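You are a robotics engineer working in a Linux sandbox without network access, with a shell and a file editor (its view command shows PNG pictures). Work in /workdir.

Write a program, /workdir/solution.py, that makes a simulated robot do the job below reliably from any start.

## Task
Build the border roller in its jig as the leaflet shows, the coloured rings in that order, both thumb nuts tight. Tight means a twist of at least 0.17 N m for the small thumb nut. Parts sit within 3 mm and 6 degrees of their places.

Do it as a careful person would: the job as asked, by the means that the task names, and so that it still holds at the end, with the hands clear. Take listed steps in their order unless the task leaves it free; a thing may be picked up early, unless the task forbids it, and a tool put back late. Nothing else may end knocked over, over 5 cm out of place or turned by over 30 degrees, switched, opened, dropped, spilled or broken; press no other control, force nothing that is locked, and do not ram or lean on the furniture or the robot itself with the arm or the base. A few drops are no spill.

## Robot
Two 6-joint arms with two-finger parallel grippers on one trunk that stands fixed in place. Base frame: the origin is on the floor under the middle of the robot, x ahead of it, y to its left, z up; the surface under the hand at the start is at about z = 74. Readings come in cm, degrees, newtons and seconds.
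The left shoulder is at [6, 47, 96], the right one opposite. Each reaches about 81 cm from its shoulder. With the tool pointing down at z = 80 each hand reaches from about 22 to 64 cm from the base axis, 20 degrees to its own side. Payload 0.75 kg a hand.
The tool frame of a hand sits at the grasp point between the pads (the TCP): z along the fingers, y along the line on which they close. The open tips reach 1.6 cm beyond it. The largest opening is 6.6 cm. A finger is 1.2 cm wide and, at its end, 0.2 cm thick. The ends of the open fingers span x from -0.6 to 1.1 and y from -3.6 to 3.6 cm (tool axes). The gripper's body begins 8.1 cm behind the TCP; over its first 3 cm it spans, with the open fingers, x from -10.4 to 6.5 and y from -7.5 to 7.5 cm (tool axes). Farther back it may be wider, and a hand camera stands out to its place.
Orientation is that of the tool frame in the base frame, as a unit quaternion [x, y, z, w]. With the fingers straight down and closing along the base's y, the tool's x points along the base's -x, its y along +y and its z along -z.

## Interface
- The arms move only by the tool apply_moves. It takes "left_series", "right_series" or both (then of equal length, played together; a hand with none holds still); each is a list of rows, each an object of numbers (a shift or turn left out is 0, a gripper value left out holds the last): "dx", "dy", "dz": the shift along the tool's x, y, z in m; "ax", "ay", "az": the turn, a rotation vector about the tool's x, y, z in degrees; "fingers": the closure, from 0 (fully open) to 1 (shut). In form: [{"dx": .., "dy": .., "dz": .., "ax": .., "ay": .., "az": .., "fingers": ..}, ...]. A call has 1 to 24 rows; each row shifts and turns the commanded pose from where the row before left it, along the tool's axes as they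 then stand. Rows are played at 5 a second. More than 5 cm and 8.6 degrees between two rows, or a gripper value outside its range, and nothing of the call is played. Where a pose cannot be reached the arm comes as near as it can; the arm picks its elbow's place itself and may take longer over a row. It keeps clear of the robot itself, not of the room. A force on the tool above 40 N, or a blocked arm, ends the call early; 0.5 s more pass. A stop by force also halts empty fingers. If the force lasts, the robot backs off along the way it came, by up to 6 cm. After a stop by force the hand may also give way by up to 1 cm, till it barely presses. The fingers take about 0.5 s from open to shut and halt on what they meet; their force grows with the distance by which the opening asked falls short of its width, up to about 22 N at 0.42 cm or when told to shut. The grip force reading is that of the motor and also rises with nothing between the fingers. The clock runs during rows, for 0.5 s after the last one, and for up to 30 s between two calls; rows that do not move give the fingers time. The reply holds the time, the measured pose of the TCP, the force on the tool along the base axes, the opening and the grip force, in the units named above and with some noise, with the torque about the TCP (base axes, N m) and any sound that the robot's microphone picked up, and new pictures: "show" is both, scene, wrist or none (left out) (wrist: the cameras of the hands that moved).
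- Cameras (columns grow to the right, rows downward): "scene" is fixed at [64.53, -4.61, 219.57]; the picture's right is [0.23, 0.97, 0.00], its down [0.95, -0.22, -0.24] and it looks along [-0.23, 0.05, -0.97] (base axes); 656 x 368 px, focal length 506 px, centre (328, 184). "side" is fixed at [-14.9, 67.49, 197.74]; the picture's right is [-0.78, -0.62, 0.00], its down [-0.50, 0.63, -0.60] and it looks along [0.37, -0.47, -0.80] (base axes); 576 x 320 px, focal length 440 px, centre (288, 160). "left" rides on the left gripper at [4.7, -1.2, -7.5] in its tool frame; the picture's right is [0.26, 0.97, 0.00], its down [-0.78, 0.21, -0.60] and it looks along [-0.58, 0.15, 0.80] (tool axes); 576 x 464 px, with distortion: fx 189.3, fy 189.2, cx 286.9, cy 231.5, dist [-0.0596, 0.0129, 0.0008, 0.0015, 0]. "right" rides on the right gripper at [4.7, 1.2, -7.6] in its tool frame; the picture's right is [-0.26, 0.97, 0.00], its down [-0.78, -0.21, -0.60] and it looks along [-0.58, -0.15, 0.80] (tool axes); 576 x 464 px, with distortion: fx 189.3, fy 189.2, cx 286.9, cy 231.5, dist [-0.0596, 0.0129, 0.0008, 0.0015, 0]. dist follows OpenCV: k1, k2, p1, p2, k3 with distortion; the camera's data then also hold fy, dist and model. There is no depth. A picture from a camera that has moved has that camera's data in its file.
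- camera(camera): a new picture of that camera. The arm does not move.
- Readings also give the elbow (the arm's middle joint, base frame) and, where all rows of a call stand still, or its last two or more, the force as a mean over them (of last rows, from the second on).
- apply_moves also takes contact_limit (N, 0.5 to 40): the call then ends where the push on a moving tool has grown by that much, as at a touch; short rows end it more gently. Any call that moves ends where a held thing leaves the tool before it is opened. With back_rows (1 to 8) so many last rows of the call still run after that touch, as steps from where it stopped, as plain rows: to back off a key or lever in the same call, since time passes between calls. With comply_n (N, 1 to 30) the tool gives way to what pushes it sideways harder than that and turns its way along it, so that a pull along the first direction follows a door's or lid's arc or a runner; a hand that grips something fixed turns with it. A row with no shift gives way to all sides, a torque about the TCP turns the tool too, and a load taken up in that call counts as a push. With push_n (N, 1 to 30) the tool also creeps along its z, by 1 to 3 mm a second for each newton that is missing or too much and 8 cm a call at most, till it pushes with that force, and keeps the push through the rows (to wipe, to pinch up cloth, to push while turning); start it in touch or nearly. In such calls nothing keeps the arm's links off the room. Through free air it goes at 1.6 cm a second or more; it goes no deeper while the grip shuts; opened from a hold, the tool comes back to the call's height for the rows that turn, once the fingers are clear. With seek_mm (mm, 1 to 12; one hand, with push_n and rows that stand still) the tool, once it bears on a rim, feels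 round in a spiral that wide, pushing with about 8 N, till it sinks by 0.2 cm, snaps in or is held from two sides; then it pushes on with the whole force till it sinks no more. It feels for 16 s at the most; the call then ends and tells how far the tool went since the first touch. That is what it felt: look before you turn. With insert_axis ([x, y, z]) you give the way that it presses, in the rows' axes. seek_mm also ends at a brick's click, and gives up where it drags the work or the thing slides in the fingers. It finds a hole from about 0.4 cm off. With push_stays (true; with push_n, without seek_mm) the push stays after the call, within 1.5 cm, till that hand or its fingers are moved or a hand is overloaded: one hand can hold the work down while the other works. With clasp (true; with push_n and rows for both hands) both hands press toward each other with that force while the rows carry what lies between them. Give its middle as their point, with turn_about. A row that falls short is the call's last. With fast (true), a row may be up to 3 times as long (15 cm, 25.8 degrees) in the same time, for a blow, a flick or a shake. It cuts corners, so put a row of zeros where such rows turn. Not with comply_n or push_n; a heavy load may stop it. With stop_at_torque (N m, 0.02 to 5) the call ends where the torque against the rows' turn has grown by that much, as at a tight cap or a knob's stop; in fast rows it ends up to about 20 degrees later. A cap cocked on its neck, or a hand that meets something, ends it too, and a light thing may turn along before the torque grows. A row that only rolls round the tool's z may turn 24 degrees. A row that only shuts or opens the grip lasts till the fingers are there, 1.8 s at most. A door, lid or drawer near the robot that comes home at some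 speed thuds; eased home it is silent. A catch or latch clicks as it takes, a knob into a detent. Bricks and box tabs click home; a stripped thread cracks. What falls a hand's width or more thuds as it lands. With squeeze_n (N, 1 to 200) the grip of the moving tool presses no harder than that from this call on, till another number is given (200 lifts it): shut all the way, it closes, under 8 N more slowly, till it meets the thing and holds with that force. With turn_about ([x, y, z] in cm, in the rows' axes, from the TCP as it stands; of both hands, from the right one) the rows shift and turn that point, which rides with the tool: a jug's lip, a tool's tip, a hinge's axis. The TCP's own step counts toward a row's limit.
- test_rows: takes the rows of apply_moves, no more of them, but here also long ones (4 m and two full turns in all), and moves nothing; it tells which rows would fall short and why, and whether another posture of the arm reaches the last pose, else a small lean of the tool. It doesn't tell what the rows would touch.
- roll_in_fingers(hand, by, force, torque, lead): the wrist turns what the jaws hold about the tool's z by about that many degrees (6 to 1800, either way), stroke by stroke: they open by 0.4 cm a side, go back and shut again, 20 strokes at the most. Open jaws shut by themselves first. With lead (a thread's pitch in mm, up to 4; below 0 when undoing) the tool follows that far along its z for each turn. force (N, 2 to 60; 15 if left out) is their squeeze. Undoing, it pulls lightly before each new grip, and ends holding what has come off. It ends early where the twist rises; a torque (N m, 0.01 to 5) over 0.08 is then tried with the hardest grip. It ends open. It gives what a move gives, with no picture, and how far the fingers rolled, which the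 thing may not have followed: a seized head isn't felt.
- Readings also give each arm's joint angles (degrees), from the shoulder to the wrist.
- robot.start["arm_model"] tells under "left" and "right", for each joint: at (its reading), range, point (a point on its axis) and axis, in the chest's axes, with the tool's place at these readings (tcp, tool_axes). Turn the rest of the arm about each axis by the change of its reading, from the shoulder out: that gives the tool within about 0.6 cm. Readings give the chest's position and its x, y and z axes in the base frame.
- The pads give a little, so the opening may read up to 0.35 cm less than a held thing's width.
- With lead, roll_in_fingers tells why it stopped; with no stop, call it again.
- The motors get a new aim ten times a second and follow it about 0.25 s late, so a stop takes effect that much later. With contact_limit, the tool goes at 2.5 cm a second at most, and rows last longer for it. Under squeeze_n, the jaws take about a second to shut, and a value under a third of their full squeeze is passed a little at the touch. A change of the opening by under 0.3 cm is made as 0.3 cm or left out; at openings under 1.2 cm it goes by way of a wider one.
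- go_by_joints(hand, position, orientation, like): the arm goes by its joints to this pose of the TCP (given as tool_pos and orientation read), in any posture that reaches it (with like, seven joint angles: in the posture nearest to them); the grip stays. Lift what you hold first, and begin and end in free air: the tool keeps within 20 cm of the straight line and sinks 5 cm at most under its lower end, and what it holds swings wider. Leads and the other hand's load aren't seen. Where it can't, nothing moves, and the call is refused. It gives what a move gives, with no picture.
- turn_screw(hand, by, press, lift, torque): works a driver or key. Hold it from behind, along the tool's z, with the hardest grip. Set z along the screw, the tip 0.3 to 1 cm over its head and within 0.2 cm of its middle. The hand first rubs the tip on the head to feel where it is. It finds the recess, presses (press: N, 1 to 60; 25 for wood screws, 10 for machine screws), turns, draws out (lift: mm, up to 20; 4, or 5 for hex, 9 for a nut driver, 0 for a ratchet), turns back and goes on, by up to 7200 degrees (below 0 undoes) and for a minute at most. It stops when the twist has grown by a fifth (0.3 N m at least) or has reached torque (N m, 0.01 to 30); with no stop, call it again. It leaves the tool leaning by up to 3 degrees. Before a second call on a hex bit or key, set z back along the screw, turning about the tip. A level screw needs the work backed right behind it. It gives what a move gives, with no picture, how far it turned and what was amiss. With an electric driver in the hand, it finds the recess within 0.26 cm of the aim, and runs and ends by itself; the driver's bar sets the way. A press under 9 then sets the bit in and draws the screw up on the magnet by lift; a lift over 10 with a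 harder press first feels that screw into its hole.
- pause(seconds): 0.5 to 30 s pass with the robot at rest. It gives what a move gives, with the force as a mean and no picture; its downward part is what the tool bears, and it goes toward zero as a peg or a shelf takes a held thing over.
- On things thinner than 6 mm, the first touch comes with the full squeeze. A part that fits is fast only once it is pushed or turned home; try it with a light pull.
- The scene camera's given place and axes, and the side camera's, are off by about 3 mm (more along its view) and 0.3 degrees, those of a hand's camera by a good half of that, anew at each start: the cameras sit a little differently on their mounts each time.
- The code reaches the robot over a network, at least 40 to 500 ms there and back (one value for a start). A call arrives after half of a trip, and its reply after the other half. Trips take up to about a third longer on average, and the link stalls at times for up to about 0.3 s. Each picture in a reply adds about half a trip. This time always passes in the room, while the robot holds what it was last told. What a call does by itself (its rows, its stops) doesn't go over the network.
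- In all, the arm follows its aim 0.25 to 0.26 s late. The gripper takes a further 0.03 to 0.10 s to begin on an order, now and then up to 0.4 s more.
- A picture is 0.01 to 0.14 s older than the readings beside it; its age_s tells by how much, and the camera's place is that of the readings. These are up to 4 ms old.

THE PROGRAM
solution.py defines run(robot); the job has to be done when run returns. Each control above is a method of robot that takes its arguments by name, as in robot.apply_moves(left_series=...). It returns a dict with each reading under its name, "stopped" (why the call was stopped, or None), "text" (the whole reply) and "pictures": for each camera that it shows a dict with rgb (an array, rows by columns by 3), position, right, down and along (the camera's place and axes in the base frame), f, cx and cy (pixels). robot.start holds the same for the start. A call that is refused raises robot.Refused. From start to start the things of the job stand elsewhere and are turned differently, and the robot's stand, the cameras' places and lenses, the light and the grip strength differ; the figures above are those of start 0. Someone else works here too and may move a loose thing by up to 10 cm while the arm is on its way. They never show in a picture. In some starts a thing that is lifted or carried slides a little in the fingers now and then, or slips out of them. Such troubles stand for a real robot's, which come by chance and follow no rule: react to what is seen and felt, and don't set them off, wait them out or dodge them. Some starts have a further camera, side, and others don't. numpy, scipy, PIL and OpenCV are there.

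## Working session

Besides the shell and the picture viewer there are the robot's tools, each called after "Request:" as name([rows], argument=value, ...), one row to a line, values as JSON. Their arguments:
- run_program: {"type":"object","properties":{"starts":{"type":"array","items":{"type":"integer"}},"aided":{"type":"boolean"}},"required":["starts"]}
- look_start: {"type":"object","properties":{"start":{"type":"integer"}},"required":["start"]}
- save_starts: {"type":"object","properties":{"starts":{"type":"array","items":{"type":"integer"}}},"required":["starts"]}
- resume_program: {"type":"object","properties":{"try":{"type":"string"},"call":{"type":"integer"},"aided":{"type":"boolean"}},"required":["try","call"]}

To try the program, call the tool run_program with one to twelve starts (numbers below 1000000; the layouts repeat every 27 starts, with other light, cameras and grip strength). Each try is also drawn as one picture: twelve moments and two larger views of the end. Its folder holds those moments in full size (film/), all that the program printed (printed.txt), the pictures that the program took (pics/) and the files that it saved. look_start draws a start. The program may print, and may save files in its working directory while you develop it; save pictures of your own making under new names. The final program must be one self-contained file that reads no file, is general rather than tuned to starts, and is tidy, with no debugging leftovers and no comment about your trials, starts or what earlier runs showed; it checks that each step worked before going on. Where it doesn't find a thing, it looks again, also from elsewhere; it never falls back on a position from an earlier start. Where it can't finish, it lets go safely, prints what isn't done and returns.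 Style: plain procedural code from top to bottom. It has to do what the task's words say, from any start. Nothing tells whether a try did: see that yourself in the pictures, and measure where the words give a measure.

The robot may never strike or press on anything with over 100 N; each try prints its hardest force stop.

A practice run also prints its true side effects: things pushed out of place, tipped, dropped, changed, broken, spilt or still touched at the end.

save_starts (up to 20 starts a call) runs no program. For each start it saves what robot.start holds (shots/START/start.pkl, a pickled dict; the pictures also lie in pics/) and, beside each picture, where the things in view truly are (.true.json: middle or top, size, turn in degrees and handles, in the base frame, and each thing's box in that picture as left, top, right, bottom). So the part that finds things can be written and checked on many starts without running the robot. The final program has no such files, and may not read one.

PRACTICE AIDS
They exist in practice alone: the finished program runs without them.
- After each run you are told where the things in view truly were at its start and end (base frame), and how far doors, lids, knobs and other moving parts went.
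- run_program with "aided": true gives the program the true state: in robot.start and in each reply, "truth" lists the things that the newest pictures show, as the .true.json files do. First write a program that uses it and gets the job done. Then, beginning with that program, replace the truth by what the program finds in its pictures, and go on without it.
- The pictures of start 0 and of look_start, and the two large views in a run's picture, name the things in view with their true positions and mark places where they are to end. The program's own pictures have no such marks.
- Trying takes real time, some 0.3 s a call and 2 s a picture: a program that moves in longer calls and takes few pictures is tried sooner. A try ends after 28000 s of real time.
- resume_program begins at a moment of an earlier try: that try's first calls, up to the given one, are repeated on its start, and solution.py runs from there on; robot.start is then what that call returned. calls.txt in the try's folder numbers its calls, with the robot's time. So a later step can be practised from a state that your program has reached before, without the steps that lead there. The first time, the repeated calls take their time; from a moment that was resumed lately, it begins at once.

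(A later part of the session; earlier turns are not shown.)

```bash
cd /workdir; cat src/d_arm.py src/e_move.py src/f_survey.py
```

```text
# ---------------------------------------------------------------- the arms' errors

# Joint offsets (6), bending of shoulder, elbow and wrist (3), shift and turn of the arm's stand (6) and of its camera (6).
ERROR_SPREAD = np.array([2.5] * 6 + [0.3] * 3 + [1.0, 1.0, 0.6, 0.4, 0.4, 0.6] + [0.15] * 3 + [0.25] * 3)
FINGER = np.array([(x, y, z) for x, z, thick in [(-0.3, 1.75, 0.4), (1.0, 1.75, 0.4), (3.2, -5.2, 2.5), (3.2, -8, 2.5), (-1.3, -8, 2.5), (-1.3, -5.8, 2.5)]
                   for y in (-0.1, thick)])


def levers(hand, q):
    """How far elbow, wrist and tool stand out from the shoulder."""
    elbow, wrist, T = links(hand, q)
    out = unit((wrist - shoulder(hand)) * [1, 1, 0])
    return (np.array([elbow, wrist, T[:3, 3]]) - shoulder(hand)) @ out


def bending(hand, q, errors):
    elbow, wrist, tool = levers(hand, q)
    return errors[:6] + np.array([0, errors[6] * (wrist - 45), errors[7] * (wrist - elbow - 25), 0, errors[8] * (tool - wrist), 0]) / 10


def stand(hand, errors):
    R = rot(errors[12:15], 1)
    return pose(R, shoulder(hand) + errors[9:12] - R @ shoulder(hand))


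def tool_pose(hand, q=None, errors=None):
    """Where the tool truly is at the joint readings q."""
    q = S[hand]['q'] if q is None else q
    errors = S[hand]['errors'] if errors is None else errors
    return stand(hand, errors) @ fk(hand, q + bending(hand, q, errors))


def joints_for(hand, T):
    """Joint readings at which the tool truly has a pose, or None out of reach."""
    errors = S[hand]['errors']
    true = ik(hand, inv(stand(hand, errors)) @ T)
    if true is None:
        return None
    q = true - bending(hand, true - errors[:6], errors)
    q = true - bending(hand, q, errors)
    return q if np.all(q > JOINT_LOW) and np.all(q < JOINT_HIGH) else None


def eye_pose(view, errors):
    return tool_pose(view['hand'], view['q'], errors) @ nudged(view['mount'], errors[15:])


def hand_view(hand, reply):
    picture, q = reply['pictures'][hand], read_joints(hand, reply)
    view = make_view(picture, None)
    view.update(hand=hand, q=q, mount=inv(fk(hand, q)) @ camera_pose(picture), width=reply[hand + '_width'])
    view['T'] = eye_pose(view, S[hand]['errors'])
    back = inv(view['T']) @ tool_pose(hand, q)
    view['fingers'] = [ConvexHull(apply(back, (FINGER + [0, view['width'] / 2, 0]) * [1, s, 1])).equations for s in (1, -1)]
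    return view


def rim_misfits(view, reach):
    """Offsets of the board's outline, found from afar as the step from wood to something else."""
    corners = BOARD_HALF * [[1, 1], [-1, 1], [-1, -1], [1, -1], [1, 1]]
    flat = np.concatenate([np.linspace(a, b, int(np.linalg.norm(b - a)))[1:-1] for a, b in zip(corners, corners[1:])])
    outward = np.c_[np.sign(flat) * (np.abs(flat) >= BOARD_HALF), np.zeros(len(flat))]
    points = apply(S['board'], np.c_[flat, np.zeros(len(flat))])
    seen = sample(view, points[None])[1][0] & (np.linalg.norm(points - view['T'][:3, 3], axis=1) < 60)
    if seen.sum() < 4:
        return np.zeros((0, 6)), np.zeros(0), np.zeros(0)
    points, outward = points[seen], outward[seen] @ S['board'][:3, :3].T
    uv = project(view, points)
    normals = unit(project(view, points + 0.01 * np.cross(EZ, outward)) - uv)[:, ::-1] * [1, -1]
    normals *= np.sign(((project(view, points + 0.01 * outward) - uv) * normals).sum(1))[:, None]
    offsets = np.arange(-reach - 5, reach + 6)
    at = (uv[:, None] + offsets[None, :, None] * normals[:, None]).astype(np.float32)
    colour = np.log(cv2.remap(view['img'], at[..., 0], at[..., 1], cv2.INTER_LINEAR) + 3) - wood_colour(view)
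    wood = likeness(colour, (-1.2, 0.5, 0, 0, 0.12))
    other = (1 - wood) * (colour[..., 1] > -1.3)
    step = np.stack([wood[:, k - 5:k].mean(1) * other[:, k + 1:k + 6].mean(1) for k in range(5, len(offsets) - 5)], 1)
    return slopes(view, points, uv, normals, S['board'][:3, 3]), offsets[5 + np.argmax(step, 1)], step.max(1) ** 2


def calibrate(hand, views, things, reaches):
    """Fits the arm's errors, and the poses of things (shapes, pose, spread), to its camera's pictures."""
    count = len(ERROR_SPREAD)
    poses = [T for _, T, _ in things]
    spread = np.concatenate([ERROR_SPREAD] + [s for _, _, s in things] + [[0.05] * 3 + [0.12] * 3] * len(views))
    slack = np.zeros((len(views), 6))
    match = 0.0
    for reach in reaches:
        errors, rows = S[hand]['errors'], []
        for k, view in enumerate(views):
            eye = eye_pose(view, errors)
            view['T'] = nudged(eye, slack[k])
            lever = np.stack([between(eye, eye_pose(view, errors + 0.01 * e)) / 0.01 for e in np.eye(count)], 1)
            others = [(shapes, T) for (shapes, _, _), T in zip(things, poses)] + [(HANDLE, S['frame'])]
            seen = [(None, S['board'], rim_misfits(view, reach))] if not things else [
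                (i, T, edge_misfits(view, things[i][0], T, others, reach)) for i, T in enumerate(poses)
                if np.linalg.norm(T[:3, 3] - eye[:3, 3]) < 45 or things[i][0] is BOARD]
            for i, T, (J, offset, weight) in seen:
                by_eye = -np.c_[J[:, :3], J[:, 3:] + np.radians(np.cross(T[:3, 3] - eye[:3, 3], J[:, :3]))]
                row = np.zeros((len(J), len(spread)))
                row[:, :count] = by_eye @ lever
                row[:, count + 6 * (len(things) + k):][:, :6] = by_eye
                if i is not None:
                    row[:, count + 6 * i:][:, :6] = J
                rows.append((row, offset, weight))
        J, offset, weight = map(np.concatenate, zip(*rows))
        gone = np.concatenate([errors] + [between(first, T) for (_, first, _), T in zip(things, poses)] + list(slack))
        step = robust_step(J, offset, weight / max(1, reach / 3) ** 2, gone, spread, reach)
        S[hand]['errors'] = errors + step[:count]
        poses = [nudged(T, s) for T, s in zip(poses, step[count:].reshape(-1, 6))]
        slack += step[count:].reshape(-1, 6)[len(things):]
        match = (weight * (np.abs(offset - J @ step) < 0.4 * reach)).sum() / (weight.sum() + 10)
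    for k, view in enumerate(views):
        view['T'] = nudged(eye_pose(view, S[hand]['errors']), slack[k])
    return poses, match

# ---------------------------------------------------------------- moving

FULL_OPENING = 6.59


class Trouble(Exception):
    """A step did not go as planned."""


def lag(hand, q, way):
    """How far the joints come to rest off their aims, by sag and friction, after moving each way."""
    load = levers(hand, q) @ [1.05, 1.16, 0.34] / 30
    sag = np.array([0, 0.5 + 0.22 * load, 0.4, 0, 0.12, 0])
    play = np.array([0.06, 0.27 * load, 0.33, 0.15, 0.18, 0.15])
    return sag - way * play + S[hand]['learnt'][0] + way * S[hand]['learnt'][1]


def note(reply):
    for hand in SIDE:
        if hand + '_joint angles' in reply:
            S[hand].update(q=read_joints(hand, reply), width=reply[hand + '_width'], twist=reply[hand + '_wrist_torque'][2])
    return reply


def take_aim(hand):
    """Sets the arm's commanded pose to where it rests, which makes that pose known and ends any push."""
    arm = S[hand]
    arm.update(aim=arm['q'] - lag(hand, arm['q'], 0), way=np.zeros(6))
    T = fk(hand, arm['aim'])
    try:
        note(S['robot'].go_by_joints(hand=hand, position=T[:3, 3].tolist(), orientation=Rotation.from_matrix(T[:3, :3]).as_quat().tolist(),
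                                     like=np.insert(arm['aim'], 2, 0).tolist()))
    except S['robot'].Refused:
        arm['aim'] = arm['q']


def holds(hand, kind):
    return -0.55 < S[hand]['width'] - KINDS[kind]['width'] < 0.35


def send(hand, aims, opening=None, show=False, **options):
    """Plays joint aims, one to a row; the fingers get their new opening with the first."""
    arm, rows = S[hand], []
    for aim in aims:
        start = arm['aim']
        step = inv(fk(hand, start)) @ fk(hand, aim)
        parts = int(max(np.linalg.norm(step[:3, 3]) / 4.5, np.linalg.norm(rotvec(step[:3, :3])) / 8)) + 1
        for part in range(1, parts + 1):
            last, arm['aim'] = arm['aim'], start + (aim - start) * part / parts
            step = inv(fk(hand, last)) @ fk(hand, arm['aim'])
            rows.append(dict(zip(('dx', 'dy', 'dz', 'ax', 'ay', 'az'), np.r_[step[:3, 3] / 100, rotvec(step[:3, :3])].round(8).tolist())))
    if opening is not None:
        rows[0]['fingers'] = float(np.clip(1 - opening / FULL_OPENING, 0, 1))
        arm['shut'] = opening == 0
    while rows:
        batch, rows = rows[:24], rows[24:]
        pictures = {'show': 'wrist'} if show and not rows else {}
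        reply = note(S['robot'].apply_moves(**{hand + '_series': batch}, **pictures, **options))
        if reply['stopped'] or options:
            take_aim(hand)
        if arm['part'] and not holds(hand, arm['part']['kind']):
            raise Trouble('the %s has slipped in the %s hand' % (arm['part']['kind'], hand))
        if reply['stopped'] and not options:
            raise Trouble('the %s arm was stopped: %s' % (hand, reply['stopped']))
    return reply


def aims_for(hand, path):
    """Aims that take the joints through the readings of a path, with their sag and friction allowed for."""
    arm = S[hand]
    aim, at, way, aims = arm['aim'], arm['q'], arm['way'], []
    for k, q in enumerate(path):
        ahead = path[min(k + 2, len(path) - 1)]
        going = np.where(np.abs(ahead - at) > [0.04, 0.05, 0.05, 0.15, 0.15, 0.15], np.sign(ahead - at), 0)
        turned = np.where(going != 0, going, way)
        if k == 0 and np.any(turned[:3] != way[:3]):
            aims.append(np.where(turned != way, aim + 0.8 * (at - lag(hand, at, turned) - aim), aim))
        aim, at, way = np.where(going != 0, q - lag(hand, q, turned), aim), np.where(going != 0, q, at), turned
        aims.append(aim)
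    arm['way'] = way
    return aims


def follow(hand, path, opening=None, show=False):
    """Takes the joints along a path and learns from where they came to rest."""
    arm = S[hand]
    if any(q is None for q in path):
        raise Trouble('a pose is beyond the reach of the %s arm' % hand)
    moved, aims = np.abs(np.array(path) - arm['q']).max(0) > 0.25, aims_for(hand, path)
    reply = send(hand, aims + aims[-1:] * (2 if show else 0), opening, show)
    if not arm['touching']:
        miss = np.clip(arm['q'] - arm['aim'] - lag(hand, arm['q'], arm['way']), -1, 1) * moved
        arm['learnt'] += np.array([0.2 * miss, 0.12 * miss * arm['way']])
    return hand_view(hand, reply) if show else None


def eased(count):
    """Shares of a way, row by row, that start and end gently."""
    t = np.arange(1, count + 1) / count
    return 0.35 * t + 0.65 * t * t * (3 - 2 * t)


def line(hand, A, B, pace):
    """Joint readings along the straight line between two tool poses, None where it leaves the reach."""
    step = between(A, B)
    count = int(max(np.linalg.norm(step[:3]) / pace, np.linalg.norm(step[3:]) / 5)) + 1
    return [joints_for(hand, nudged(A, step * share)) for share in eased(count)]


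def arc(hand, a, b):
    """Joint readings along the even swing of all joints from a to b."""
    length = np.linalg.norm(fk(hand, a)[:3, 3] - fk(hand, b)[:3, 3])
    return [a + (b - a) * share for share in eased(int(max(length / 2.8, np.abs(b - a).max() / 6)) + 1)]


def glide(hand, T, pace=1.2, show=False):
    return follow(hand, line(hand, tool_pose(hand), T, pace), show=show)


def lift(hand, height, pace=1.2, show=False):
    return glide(hand, shifted(tool_pose(hand), height * EZ), pace, show)


def trim(hand, shift, share=1.0):
    """Shifts the tool by a little with the three big joints, whose steps are the finest."""
    q, p = S[hand]['q'], tool_pose(hand)[:3, 3]
    J = np.stack([(tool_pose(hand, q + 0.01 * e)[:3, 3] - p) / 0.01 for e in np.eye(6)[:3]], 1)
    return q + share * np.r_[np.linalg.solve(J.T @ J + 0.003 * np.eye(3), J.T @ shift), 0, 0, 0]


def settle(hand, T, within, tries=4):
    """Corrects the tool's pose by the readings till it is within a distance of T."""
    for _ in range(tries):
        miss = between(tool_pose(hand), T)
        if np.linalg.norm(miss[3:]) > 1.2:
            glide(hand, T)
        elif np.linalg.norm(miss[:3]) > within:
            follow(hand, [trim(hand, miss[:3], 0.8)])
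        else:
            break


def look(hand):
    return hand_view(hand, send(hand, [S[hand]['aim']], show=True))


def set_fingers(hand, opening):
    send(hand, [S[hand]['aim']] * 2, opening)


# ---------------------------------------------------------------- keeping clear

def corners(x, y, z):
    return np.array([(a, b, c) for a in x for b in y for c in z], float)


def hand_pieces(opening):
    """The fingers, camera and body of a hand as convex hulls in the tool's axes."""
    finger = np.array([(x, y, z) for x, z, thick in [(-0.1, 1.6, 0.3), (0.8, 1.6, 0.3), (3.1, -5.5, 2.3), (3.1, -8, 2.3), (-1, -8, 2.3), (-1, -5.5, 2.3)]
                       for y in (0, thick)]) + [0, opening / 2, 0]
    return [ConvexHull(p) for p in (finger, finger * [1, -1, 1], corners((3, 6.8), (-3.3, 3.3), (-9, -6.6)),
                                    corners((-10.4, 6.5), (-7.5, 7.5), (-20, -8.1)))]


def load_piece(part, grip):
    """The hull of a held part in the tool's axes."""
    return ConvexHull(apply(grip, outline(KINDS[part['kind']]['shapes'], np.zeros(3), 1.5)[0]))


def obstacles(but=None):
    """Points on everything that stands on the board, and on the leaflet and the tub behind it."""
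    wall = [(20.5 + 0.27 * z * (y > -36), y, z) for y in np.arange(-60, 45, 2.0) for z in np.arange(2, 30 if y > -36 else 13, 2.0)]
    return np.concatenate([apply(T, outline(shapes, np.array([-30.0, 0, 0]), 0.6)[0]) for shapes, T in bodies(but)] + [apply(S['board'], wall)])


def clearance(pieces, T, points):
    """About how far the pieces of a hand at the pose T keep from some points."""
    local = apply(inv(T), points[np.linalg.norm(points - T[:3, 3], axis=1) < 22])
    if not len(local):
        return 9.0
    return min((local @ p.equations[:, :3].T + p.equations[:, 3]).max(1).min() for p in pieces)


def height_over_board(pieces, T):
    """How far the lowest corner of some pieces keeps above the board or the table."""
    points = apply(inv(S['board']) @ T, np.concatenate([p.points for p in pieces]))
    return (points[:, 2] + BOARD_THICK * (np.abs(points[:, :2]) > BOARD_HALF + 0.1).any(1)).min()


def travel(hand, T, opening=None, show=False):
    """Goes to a pose in free air by the lowest way that keeps clear of everything."""
    arm = S[hand]
    pieces = hand_pieces(max(arm['width'], opening or 0)) + ([load_piece(arm['part'], arm['grip'])] if arm['part'] else [])
    points, here = obstacles(), tool_pose(hand)

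    def room(pose_):
        return min(clearance(pieces, pose_, points), height_over_board(pieces, pose_) + 0.5)
    best = (-9, None)
    near = np.linalg.norm((T - here)[:2, 3]) < 5
    for level in S['board'][2, 3] + np.array([0] * int(near) + [8] * (not loose('core')) + [13, 16, 19, 21, 24, 27]):
        for back in (0, 5):
            tops = [shifted(P, max(level - P[2, 3], 0) * EZ + back * (level > P[2, 3]) * unit((shoulder(hand) - P[:3, 3]) * [1, 1, 0])) for P in (here, T)]
            up, down = line(hand, here, tops[0], 2.2), line(hand, tops[1], T, 2.0)
            over = joints_for(hand, tops[1])
            if any(q is None for q in up + down + [over]):
                continue
            across = arc(hand, up[-1], over)
            ends = [min(room(P), 2.0) for P in (here, T)]
            spare = min([room(tool_pose(hand, q)) - 2.0 for q in across[1:-1]]
                        + [room(tool_pose(hand, q)) - end + 0.3 for path, end in zip((up, down), ends) for q in path])
            if spare > best[0]:
                best = (spare, up * (len(up) > 1) + across + down * (len(down) > 1))
            break
        if best[0] >= 0:
            break
    if best[0] < -1.2:
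        raise Trouble('no clear way for the %s arm' % hand)
    return follow(hand, best[1], opening, show)

# ---------------------------------------------------------------- looking round

# Places over the board (x, y toward the hand's own side) from which a hand looks, with its heading and lean.
LOOKOUTS = [(-12, 30, -15, 0), (-1, 28, -40, 25), (-2, 21, -80, 10), (-13, 14, -10, 0), (-4, 10, -15, 25), (-9, 3, -65, 15), (0, 6, -50, 30)]
MORE_LOOKOUTS = [(-8, 34, 10, 10), (-14, 22, -45, 5), (-6, 16, -100, 15), (4, 34, -10, 20), (3, 18, -20, 30), (-18, 6, -30, 0)]


def park(hand):
    """Takes a hand to its own side, where it hides nothing and is not in the other's way."""
    T = pose(leaning(-15 * SIDE[hand], 10), (33, 52 * SIDE[hand], 101))
    if 'frame' in S:
        travel(hand, T)
    else:
        follow(hand, arc(hand, S[hand]['q'], joints_for(hand, T)))


def use(hand):
    """Sends the other hand out of the way before this one works."""
    other = 'left' if hand == 'right' else 'right'
    if abs(tool_pose(other)[1, 3]) < 45:
        park(other)


def scene_view():
    picture = S['robot'].camera(camera='scene')['pictures']['scene']
    return make_view(picture, camera_pose(picture))


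def lookout(hand, x, y, heading, lean):
    """A pose high over a place of the board, leaning as much more as the reach needs."""
    side = SIDE[hand]
    for more in range(0, 45, 5):
        T = S['board'] @ pose(leaning(heading * side, lean + more), (x, y * side, 21.5))
        q = joints_for(hand, T)
        if q is not None and q[2] > 40:
            return T
    return None


def look_round(hand, places):
    use(hand)
    poses = [lookout(hand, *place) for place in places]
    return [travel(hand, T, FULL_OPENING, show=True) for T in poses if T is not None]


def learn_arm(hand):
    """Pictures of the board from several postures, with the arm's errors fitted to the board's outline in them."""
    views = look_round(hand, LOOKOUTS)
    for _ in range(2):
        if calibrate(hand, views, [], (30, 20, 10, 5, 3))[1] > 0.7:
            return views
        views += look_round(hand, MORE_LOOKOUTS)
        S[hand]['errors'] = np.zeros(len(ERROR_SPREAD))
    raise Trouble('the %s hand does not make out the board' % hand)


def list_parts(views):
    """Adds the parts that are not known yet, the surest first, and tells whether all are known now."""
    for kind, info in KINDS.items():
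        missing = info['count'] - sum(p['kind'] == kind for p in S['parts'])
        for T, merit in find_parts(views, kind, bodies()) if missing else []:
            free = all(np.linalg.norm(p['T'][:2, 3] - T[:2, 3]) > 2 for p in loose())
            if missing and merit > 0.22 and free:
                S['parts'].append({'kind': kind, 'T': T, 'state': 'loose'})
                missing -= 1
    return len(S['parts']) == sum(info['count'] for info in KINDS.values())


def search(place):
    """Looks round a place, and then over the whole table, till all parts are known again."""
    hand = 'left' if place[1] > S['board'][1, 3] + 2 else 'right'
    side, views = SIDE[hand], []
    x, y, _ = apply(inv(S['board']), place)
    for heading in azimuth(hand, place) + np.array([0, -50, 50]):
        views += look_round(hand, [(x - 10 * np.cos(np.radians(heading)), side * (y - 10 * np.sin(np.radians(heading))), side * heading, 0)])
        if views and list_parts(views):
            return
    for places in (LOOKOUTS, MORE_LOOKOUTS):
        for hand in sorted(SIDE, key=lambda h: -SIDE[h] * side):
            views += look_round(hand, places)
            if list_parts(views):
                return


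def survey():
    """Finds the board, the errors of both arms and the parts."""
    for hand in SIDE:
        take_aim(hand)
        park(hand)
    for _ in range(3):
        S['board'] = find_board(scene_view(), 74.0)
        if S['board'] is not None:
            break
    else:
        raise Trouble('the board is not to be seen')
    S.update(jig=S['board'], frame=S['board'] @ FRAME_IN_JIG @ pose(rot(EX, 1.4), 0.14 * EZ))
    views = {hand: learn_arm(hand) for hand in ('right', 'left')}
    list_parts(views['left'] + views['right'])
    for hand in ('right', 'left'):
        things = [(BOARD, S['board'], [1e-3] * 6), (JIG, S['board'], [1e-3] * 6), (FRAME, S['frame'], [0.1, 0.1, 0.1, 1, 1, 1])]
        things += [(KINDS[p['kind']]['shapes'], p['T'], [0.2, 0.2, 0.03, 0.2, 0.2, 3]) for p in S['parts']]
        poses = calibrate(hand, views[hand], things, (3, 2))[0]
        S['frame'] = poses[2]
        for part, T in zip(S['parts'], poses[3:]):
            part['T'] = T
```

```bash
cd /workdir; cat src/g_work.py src/h_handle.py
```

```text
# ---------------------------------------------------------------- measuring the work in the jig

ORDER = ['bush', 'core', 'black ring', 'red ring', 'yellow ring', 'green ring', 'yellow ring', 'red ring', 'black ring', 'end disc', 'bush',
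         'side plate', 'nut', 'nut']
PIVOT = pose(p=(0, -5.5, 1.0))
CORE_FOOT = BASE + KINDS['bush']['height']
CORE_TOP = CORE_FOOT + 8.5
NUT_TIGHT = SHOULDER + KINDS['side plate']['height']
NUT_LOOSE = NUT_TIGHT + 0.6


def keyed(kind):
    """Whether a part has the square hole that goes on the core."""
    return KINDS[kind]['period'] == 90 and kind != 'core'


def free_turn(kind):
    """The steps in which a part may be turned in its place; 0 where any turn will do."""
    return KINDS[kind]['period'] * (kind != 'core')


def next_seat(kind):
    """Where the next part belongs, in the frame's axes."""
    if kind == 'side plate':
        return pose(p=(0, STUD[1] / 2, SHOULDER))
    if kind == 'nut':
        return pose(p=(0, 0 if fitted('nut') else STUD[1], NUT_LOOSE))
    level = BASE + sum(KINDS[p['kind']]['height'] for p in fitted())
    return fitted('core')[0]['seat'] @ pose(p=(level - CORE_FOOT) * EZ) if keyed(kind) else pose(p=level * EZ)


def catch_levels(kind):
    """The heights in the frame of the edges that a part may catch on."""
    return [CORE_TOP] if keyed(kind) else [THREAD_TOP] + [SHOULDER] * (kind in ('bush', 'core'))


def over_seat(part):
    """Whether a part that is not fitted yet is on the axle or the stud that it goes on."""
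    return np.linalg.norm((inv(S['frame']) @ part['T'] - next_seat(part['kind']))[:2, 3]) < 1.2


def move_frame(T):
    S['frame'] = squared(T)
    for part in fitted():
        part['T'] = S['frame'] @ part['seat']


def move_core(seat):
    """Puts the core, with the rings on it, at a pose in the frame."""
    change = seat @ inv(fitted('core')[0]['seat'])
    for part in fitted():
        if KINDS[part['kind']]['period'] == 90:
            part['seat'] = squared(change @ part['seat'])
    move_frame(S['frame'])


def move_board(T):
    """Puts the board, with the loose parts on it, at a new pose."""
    change = T @ inv(S['board'])
    for part in loose():
        if overhang(part['T'][:2, 3]) < 0:
            part['T'] = change @ part['T']
    S['board'] = T


def placed(parts):
    return [(KINDS[p['kind']]['shapes'], p['T']) for p in parts]


def fit_work(view, others):
    """Fits the jig, the frame in it and the core on the frame, each within its play, and tells how well they match."""
    cores = fitted('core')
    spread = np.array([0.4, 0.4, 0.1, 0.08, 0.08, 0.4] + [0.04, 0.08, 0.015, 0.15 if cores else 0.6, 0.15, 1.5]
                      + [0.012, 0.012, 0.005, 0.1, 0.1, 20] * len(cores))
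    for core in cores:
        starts = [core['T'] @ pose(rot(EZ, turn)) for turn in range(-15, 16, 3)]
        T = best_shift([view], KINDS['core']['shapes'], starts, shifts(0.2, 0.1), bodies() + others)
        move_core(inv(S['frame']) @ like_before(core['T'], T, 0))
    for reach in (6, 4, 3, 2, 2):
        chain = [([(JIG, S['jig'])], S['jig']), ([(FRAME, S['frame'])] + placed(fitted('side plate')), S['frame'] @ PIVOT)]
        chain += [(placed(p for p in fitted() if KINDS[p['kind']]['period'] == 90), core['T']) for core in cores]
        guesses = [S['board'], S['jig'] @ FRAME_IN_JIG @ PIVOT @ pose(rot(EX, 0.0 if cores else 1.2))]
        guesses += [like_before(S['frame'] @ pose(p=CORE_FOOT * EZ), core['T'], 0) for core in cores]
        rows = []
        for k, (things, _) in enumerate(chain):
            for shapes, T in things:
                J, offset, weight = edge_misfits(view, shapes, T, bodies() + others, reach)
                blocks = [np.c_[J[:, :3], J[:, 3:] + np.radians(np.cross((T - at)[:3, 3], J[:, :3]))] * (i <= k) for i, (_, at) in enumerate(chain)]
                rows.append((np.hstack(blocks), offset, weight, np.full(len(J), 0.3 if shapes[0]['half'][0] > 2.5 else 1.0)))
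        J, offset, weight, share = map(np.concatenate, zip(*rows))
        step = robust_step(J, offset, weight * share, np.concatenate([between(guess, at) for guess, (_, at) in zip(guesses, chain)]), spread, reach)
        moves = [nudged(at, s) @ inv(at) for (_, at), s in zip(chain, step.reshape(-1, 6))]
        for core in cores:
            move_core(inv(S['frame']) @ moves[2] @ core['T'])
        S['jig'] = moves[0] @ S['jig']
        move_frame(moves[0] @ moves[1] @ S['frame'])
    return (weight * share * np.exp(-0.5 * ((offset - J @ step) / 0.6) ** 2)).sum() / (share.sum() + 8)


def see_held(hand, view, others=()):
    """Measures how the part sits in the fingers, also after it has slid in them."""
    arm, tool = S[hand], tool_pose(hand, view['q'])
    shapes, before, spread = KINDS[arm['part']['kind']]['shapes'], tool @ arm['grip'], (0.15, 0.15, 0.15, 2, 2, 2)
    T, match = fit([view], shapes, before, spread, others)
    if match < 0.6:
        starts = [tool @ pose(rot(EY, tilt), 1.2 * EZ) @ pose(p=-1.2 * EZ) @ arm['grip'] for tilt in range(-30, 31, 5)]
        steps = shifts(1.0, 0.1)[:, :2] @ np.c_[tool[:3, [0, 2]].T, np.zeros((2, 3))]
        slid, better = fit([view], shapes, best_shift([view], shapes, starts, steps, others), spread, others)
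        T, match = (slid, better) if better > match + 0.1 else (T, match)
    change = between(arm['grip'], inv(tool) @ T)
    steady = np.linalg.norm(change[:3]) < 0.1 and np.linalg.norm(change[3:]) < 2
    arm['grip'] = nudged(arm['grip'], change * (0.4 if steady else 1.0))
    arm['part']['T'] = tool @ arm['grip']
    return match


def see_work(hand, view):
    """Measures the held part and the work in the jig in one picture, and searches wider where the work has moved."""
    arm = S[hand]
    if arm['part']:
        see_held(hand, view, bodies())
    held = placed([arm['part']] if arm['part'] else [])
    jig, frame, cores = S['jig'], S['frame'], [core['seat'] for core in fitted('core')]

    def fit_from(shift):
        S['jig'] = shifted(jig, shift)
        move_frame(shifted(frame, shift))
        for seat in cores:
            move_core(seat)
        return fit_work(view, held)
    steps = shifts(1.5, 0.1)
    scores = sum(shift_scores(view, shapes, T, steps, bodies() + held)[0] for shapes, T in [(JIG, jig), (FRAME, frame)] + placed(fitted()))
    starts = [np.zeros(3), steps[np.argmax(scores), :3]]
    matches = [fit_from(shift) for shift in starts[:1 + (np.linalg.norm(starts[1]) > 0.15)]]
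    if len(matches) > 1 and matches[1] < matches[0] + 0.02:
        fit_from(starts[0])
    if max(matches) < 0.25:
        S['astray'] = True
        raise Trouble('the frame is not where it was')
    slid = (S['jig'] - S['board'])[:3, 3] * [1, 1, 0]
    if np.linalg.norm(slid) > 0.5:
        move_board(shifted(S['board'], slid))
    return max(matches)


def fit_upright(view, part, starts, steps):
    """Pose and match of a part that stands near one of some poses on the frame."""
    shapes, others = KINDS[part['kind']]['shapes'], bodies(part)
    return fit([view], shapes, best_shift([view], shapes, starts, steps, others), (0.05, 0.05, 0.2, 0.5, 0.5, 3), others, (3, 2, 2))


def find_on_axle(part, view):
    """Pose and match of a part that is on its seat, stuck above it or caught on an edge."""
    kind = part['kind']
    seat = like_before(S['frame'] @ next_seat(kind), part['T'], free_turn(kind))
    room = catch_levels(kind)[-1] - next_seat(kind)[2, 3]
    upward = shifts(0, 1, np.arange(-0.3, 0.31, 0.05))
    T, match = fit_upright(view, part, [seat], upward)
    stuck = fit_upright(view, part, [seat @ pose(p=h * EZ) for h in np.arange(0.6, room + 0.3, 0.6)], upward)
    caught = fit_upright(view, part, [seat @ pose(rot(EZ, turn), room * EZ) for turn in range(-40, 41, 10)], shifts(0.4, 0.1))
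    higher = max(stuck, caught, key=lambda f: f[1])
    return higher if higher[1] > match + 0.1 else (T, match)


def find_board_again():
    """Finds the board, with all that stands on it, from the scene camera."""
    for hand in SIDE:
        park(hand)
    T = find_board(scene_view(), 74.0)
    if T is None:
        raise Trouble('the board is not to be seen')
    move_board(T)
    S.update(jig=T, astray=False)
    move_frame(T @ FRAME_IN_JIG)


# ---------------------------------------------------------------- choosing how to take a part

TIP_HEIGHT = {'core': 4.0, 'nut': 0.45, 'green ring': 0.3, 'side plate': 0.1}


def grasp(kind, heading, lean):
    """The tool's pose in a part's axes, with the pads on its middle and the tips just above its foot."""
    R = leaning(heading, lean)
    pad = np.array([0.35 + 0.3 * min(lean / 25, 1), 0, 1.6])
    lowest = (R @ ([0.8, 0, 1.6] - pad))[2]
    return pose(R, (TIP_HEIGHT.get(kind, 0.15) - lowest) * EZ - R @ pad)


def wide(kind):
    return min(KINDS[kind]['width'] + 1.6, FULL_OPENING)


def ease(hand, T):
    """From 1 for an easy posture down to 0 at a joint's limit, the full stretch or a straight wrist."""
    q = joints_for(hand, T)
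    if q is None:
        return -1.0
    spare = (q[2] - 26) / 14, (q[4] - 10) / 14, (140 - abs(q[3])) / 70, (165 - abs(q[5])) / 40, *(JOINT_HIGH - q)[[1, 2, 4]] / 12
    return min(*spare, 1.0) - (abs(q[3]) + abs(q[5])) / 900


def rate(hand, T, rise, pieces, points):
    """How easy and how clear a pose and the way straight up from it are."""
    merit = min(ease(hand, T), ease(hand, shifted(T, rise * EZ)))
    if merit > 0:
        merit = min(merit, min(clearance(pieces, shifted(T, h * EZ), points) for h in np.linspace(0, rise, 3)) / 0.7)
    return merit if height_over_board(pieces, T) > 0 else -1.0


def grasps(hand, part, leans):
    """The grasps that a hand can use on a part, each with its merit."""
    kind = part['kind']
    headings = {'core': (0, 90, 180, 270), 'side plate': (90, 270)}.get(kind, range(0, 360, 6))
    pieces, points = hand_pieces(wide(kind)), obstacles(part)
    rated = [(rate(hand, part['T'] @ G, 5, pieces, points), G) for lean in leans for G in (grasp(kind, h, lean) for h in headings)]
    return [(merit, G) for merit, G in rated if merit > 0]


def release_level(kind, G):
    """How low in the frame a part is carried: to its seat, or till the hand's body nears the top of the axle."""
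    return max(THREAD_TOP - G[2, 3] + 7.0 / G[2, 2], next_seat(kind)[2, 3] + 0.15)


def best_turn(hand, part, G):
    """Merit and pose of the best way in which a part, held by a grasp, can be let down to its seat."""
    kind, seat = part['kind'], next_seat(part['kind'])
    pieces, points = hand_pieces(KINDS[kind]['width'] + 0.8), obstacles(part)
    low = max(release_level(kind, G), seat[2, 3] + 0.5)
    turns = np.arange(0, 360, free_turn(kind)) if free_turn(kind) else np.arange(-90, 91, 10) - heading_of(G)
    options = [S['frame'] @ seat @ pose(rot(EZ, turn)) for turn in turns]
    return max(((rate(hand, shifted(T, (low - seat[2, 3]) * EZ) @ G, THREAD_TOP + 0.8 - low, pieces, points), T) for T in options), key=lambda o: o[0])


def plan_fitting(parts):
    """The best part, hand and grasp to bring one of some like parts straight to its seat, with its merit."""
    best = (0.0, None, None, None)
    for part in parts:
        for hand in SIDE:
            options = grasps(hand, part, (30, 40) if part['kind'] in ('side plate', 'nut') else (30,))
            for merit, G in sorted(options, key=lambda o: -o[0]):
                if merit > best[0]:
                    merit = min(merit, best_turn(hand, part, G)[0]) - (G[2, 2] > -0.8) * 0.15
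                    best = max(best, (merit, part, hand, G), key=lambda b: b[0])
    return best


def plan_moving(parts):
    """The best part, hand and grasp to take one of some like parts to a free spot."""
    options = [(merit - 0.4 * (1 + (part['T'] @ G)[2, 2]), part, hand, G)
               for part in parts for hand in SIDE for merit, G in grasps(hand, part, (0, 15, 30, 42))]
    if not options:
        raise Trouble('the %s is out of reach' % parts[0]['kind'])
    return max(options, key=lambda o: o[0])


def free_spot(hand, part, G):
    """A pose on the board, clear of all else, where this hand can put a part and the left one take it well."""
    kind, points = part['kind'], obstacles(part)
    pieces, best = hand_pieces(wide(kind)), (0.0, None)
    for spot in lattice(S['board'], BOARD_HALF - 4, 2.0).reshape(-1, 3):
        gap = np.linalg.norm(points[:, :2] - spot[:2], axis=1).min() - max(KINDS[kind]['radius'], 3.8 * (kind == 'side plate'))
        bound = min(gap / 2.5, 1.0) - np.linalg.norm(spot - S['frame'][:3, 3]) / 100
        if bound > best[0]:
            bound = min(bound, np.median([rate('left', shifted(grasp(kind, azimuth('left', spot) + d, 30), spot), 5, pieces, points) for d in (-30, 0, 30)]))
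        for d in (0, -20, 20, -40, 40):
            if bound > best[0]:
                T = pose(rot(EZ, azimuth(hand, spot) + d - heading_of(G)), spot)
                best = max(best, (min(bound, rate(hand, T @ G, 5, pieces, points)), T), key=lambda b: b[0])
    if best[1] is None:
        raise Trouble('no free spot for the ' + kind)
    return best[1]


# ---------------------------------------------------------------- taking and putting down

def lose(part):
    """Strikes a part off the list, so that it is searched for from where it was last."""
    S.update(parts=[p for p in S['parts'] if p is not part], missed=part['T'][:3, 3])


def see_again(part, view):
    """Measures a loose part anew where it was last seen."""
    kind, before, others = part['kind'], part['T'], bodies(part)
    T, match = find_on_axle(part, view) if over_seat(part) else fit_loose([view], kind, before[:2, 3], others, 0.8)
    if match < 0.55 and not over_seat(part):
        spots = [xy for xy, _ in colour_spots([view], kind) if 0.5 < np.linalg.norm(xy - before[:2, 3]) < 4]
        T, match = max([(T, match)] + [fit_loose([view], kind, xy, others, 0.8) for xy in spots], key=lambda f: f[1])
    if match < 0.3:
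        lose(part)
        raise Trouble('the %s is not where it was' % kind)
    part['T'] = like_before(T, before, KINDS[kind]['period'])
    change = between(before, part['T'])
    if np.linalg.norm(change[:2]) > 1.2 or abs(change[5]) > 15:
        raise Trouble('the %s has moved' % kind)
    return match


def let_go(hand):
    """Opens the fingers a little; the part that they held counts as loose where it is."""
    arm = S[hand]
    part, arm['part'] = arm['part'], None
    if part:
        part.update(state='loose', T=tool_pose(hand) @ arm['grip'])
    set_fingers(hand, min(max(arm['width'], 2.0) + 1.1, FULL_OPENING))
    arm['touching'] = False


def take(hand, part, G):
    """Grips a part and lifts it a little."""
    kind, arm = part['kind'], S[hand]
    use(hand)
    see_again(part, travel(hand, shifted(part['T'] @ G, (5.5 if kind == 'core' else 4.5) * EZ), wide(kind), show=True))
    take_aim(hand)
    hover = KINDS[kind]['height'] + 0.9
    see_again(part, glide(hand, shifted(part['T'] @ G, hover * EZ), show=True))
    goal = part['T'] @ G
    settle(hand, shifted(goal, hover * EZ), 0.25, 2)
    glide(hand, shifted(goal, 0.25 * EZ), 0.5)
    settle(hand, goal, 0.1)
    grip = inv(tool_pose(hand)) @ part['T']
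    if np.linalg.norm((tool_pose(hand) - goal)[:3, 3]) < 0.35:
        set_fingers(hand, 0)
    if not holds(hand, kind):
        let_go(hand)
        lift(hand, 4)
        raise Trouble('the fingers missed the ' + kind)
    grip[1, 3] = 0
    arm.update(part=part, grip=grip)
    part['state'] = 'held'
    see_held(hand, lift(hand, 3, show=True))


def put_down(hand, T):
    """Sets the held part down on the board, lets go and looks where it lies."""
    arm = S[hand]
    part = arm['part']
    see_held(hand, travel(hand, shifted(T, 2.5 * EZ) @ inv(arm['grip']), show=True))
    goal = T @ inv(arm['grip'])
    glide(hand, shifted(goal, 0.3 * EZ), 0.6)
    arm['touching'] = True
    settle(hand, goal, 0.12, 2)
    let_go(hand)
    see_again(part, lift(hand, 5, show=True))


def fetch(kind):
    """Gets a part of a kind into a hand that can bring it to its seat, by way of a free spot if need be."""
    if not loose(kind):
        search(S['board'][:3, 3])
    if not loose(kind):
        raise Trouble('no %s is to be seen' % kind)
    merit, part, hand, G = plan_fitting(loose(kind))
    if merit < 0.45:
        _, part, hand, G = plan_moving(loose(kind))
        spot = free_spot(hand, part, G)
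        take(hand, part, G)
        put_down(hand, spot)
        merit, part, hand, G = plan_fitting([part])
        if part is None:
            raise Trouble('no hand can bring the %s to its place' % kind)
    take(hand, part, G)
    return hand
```

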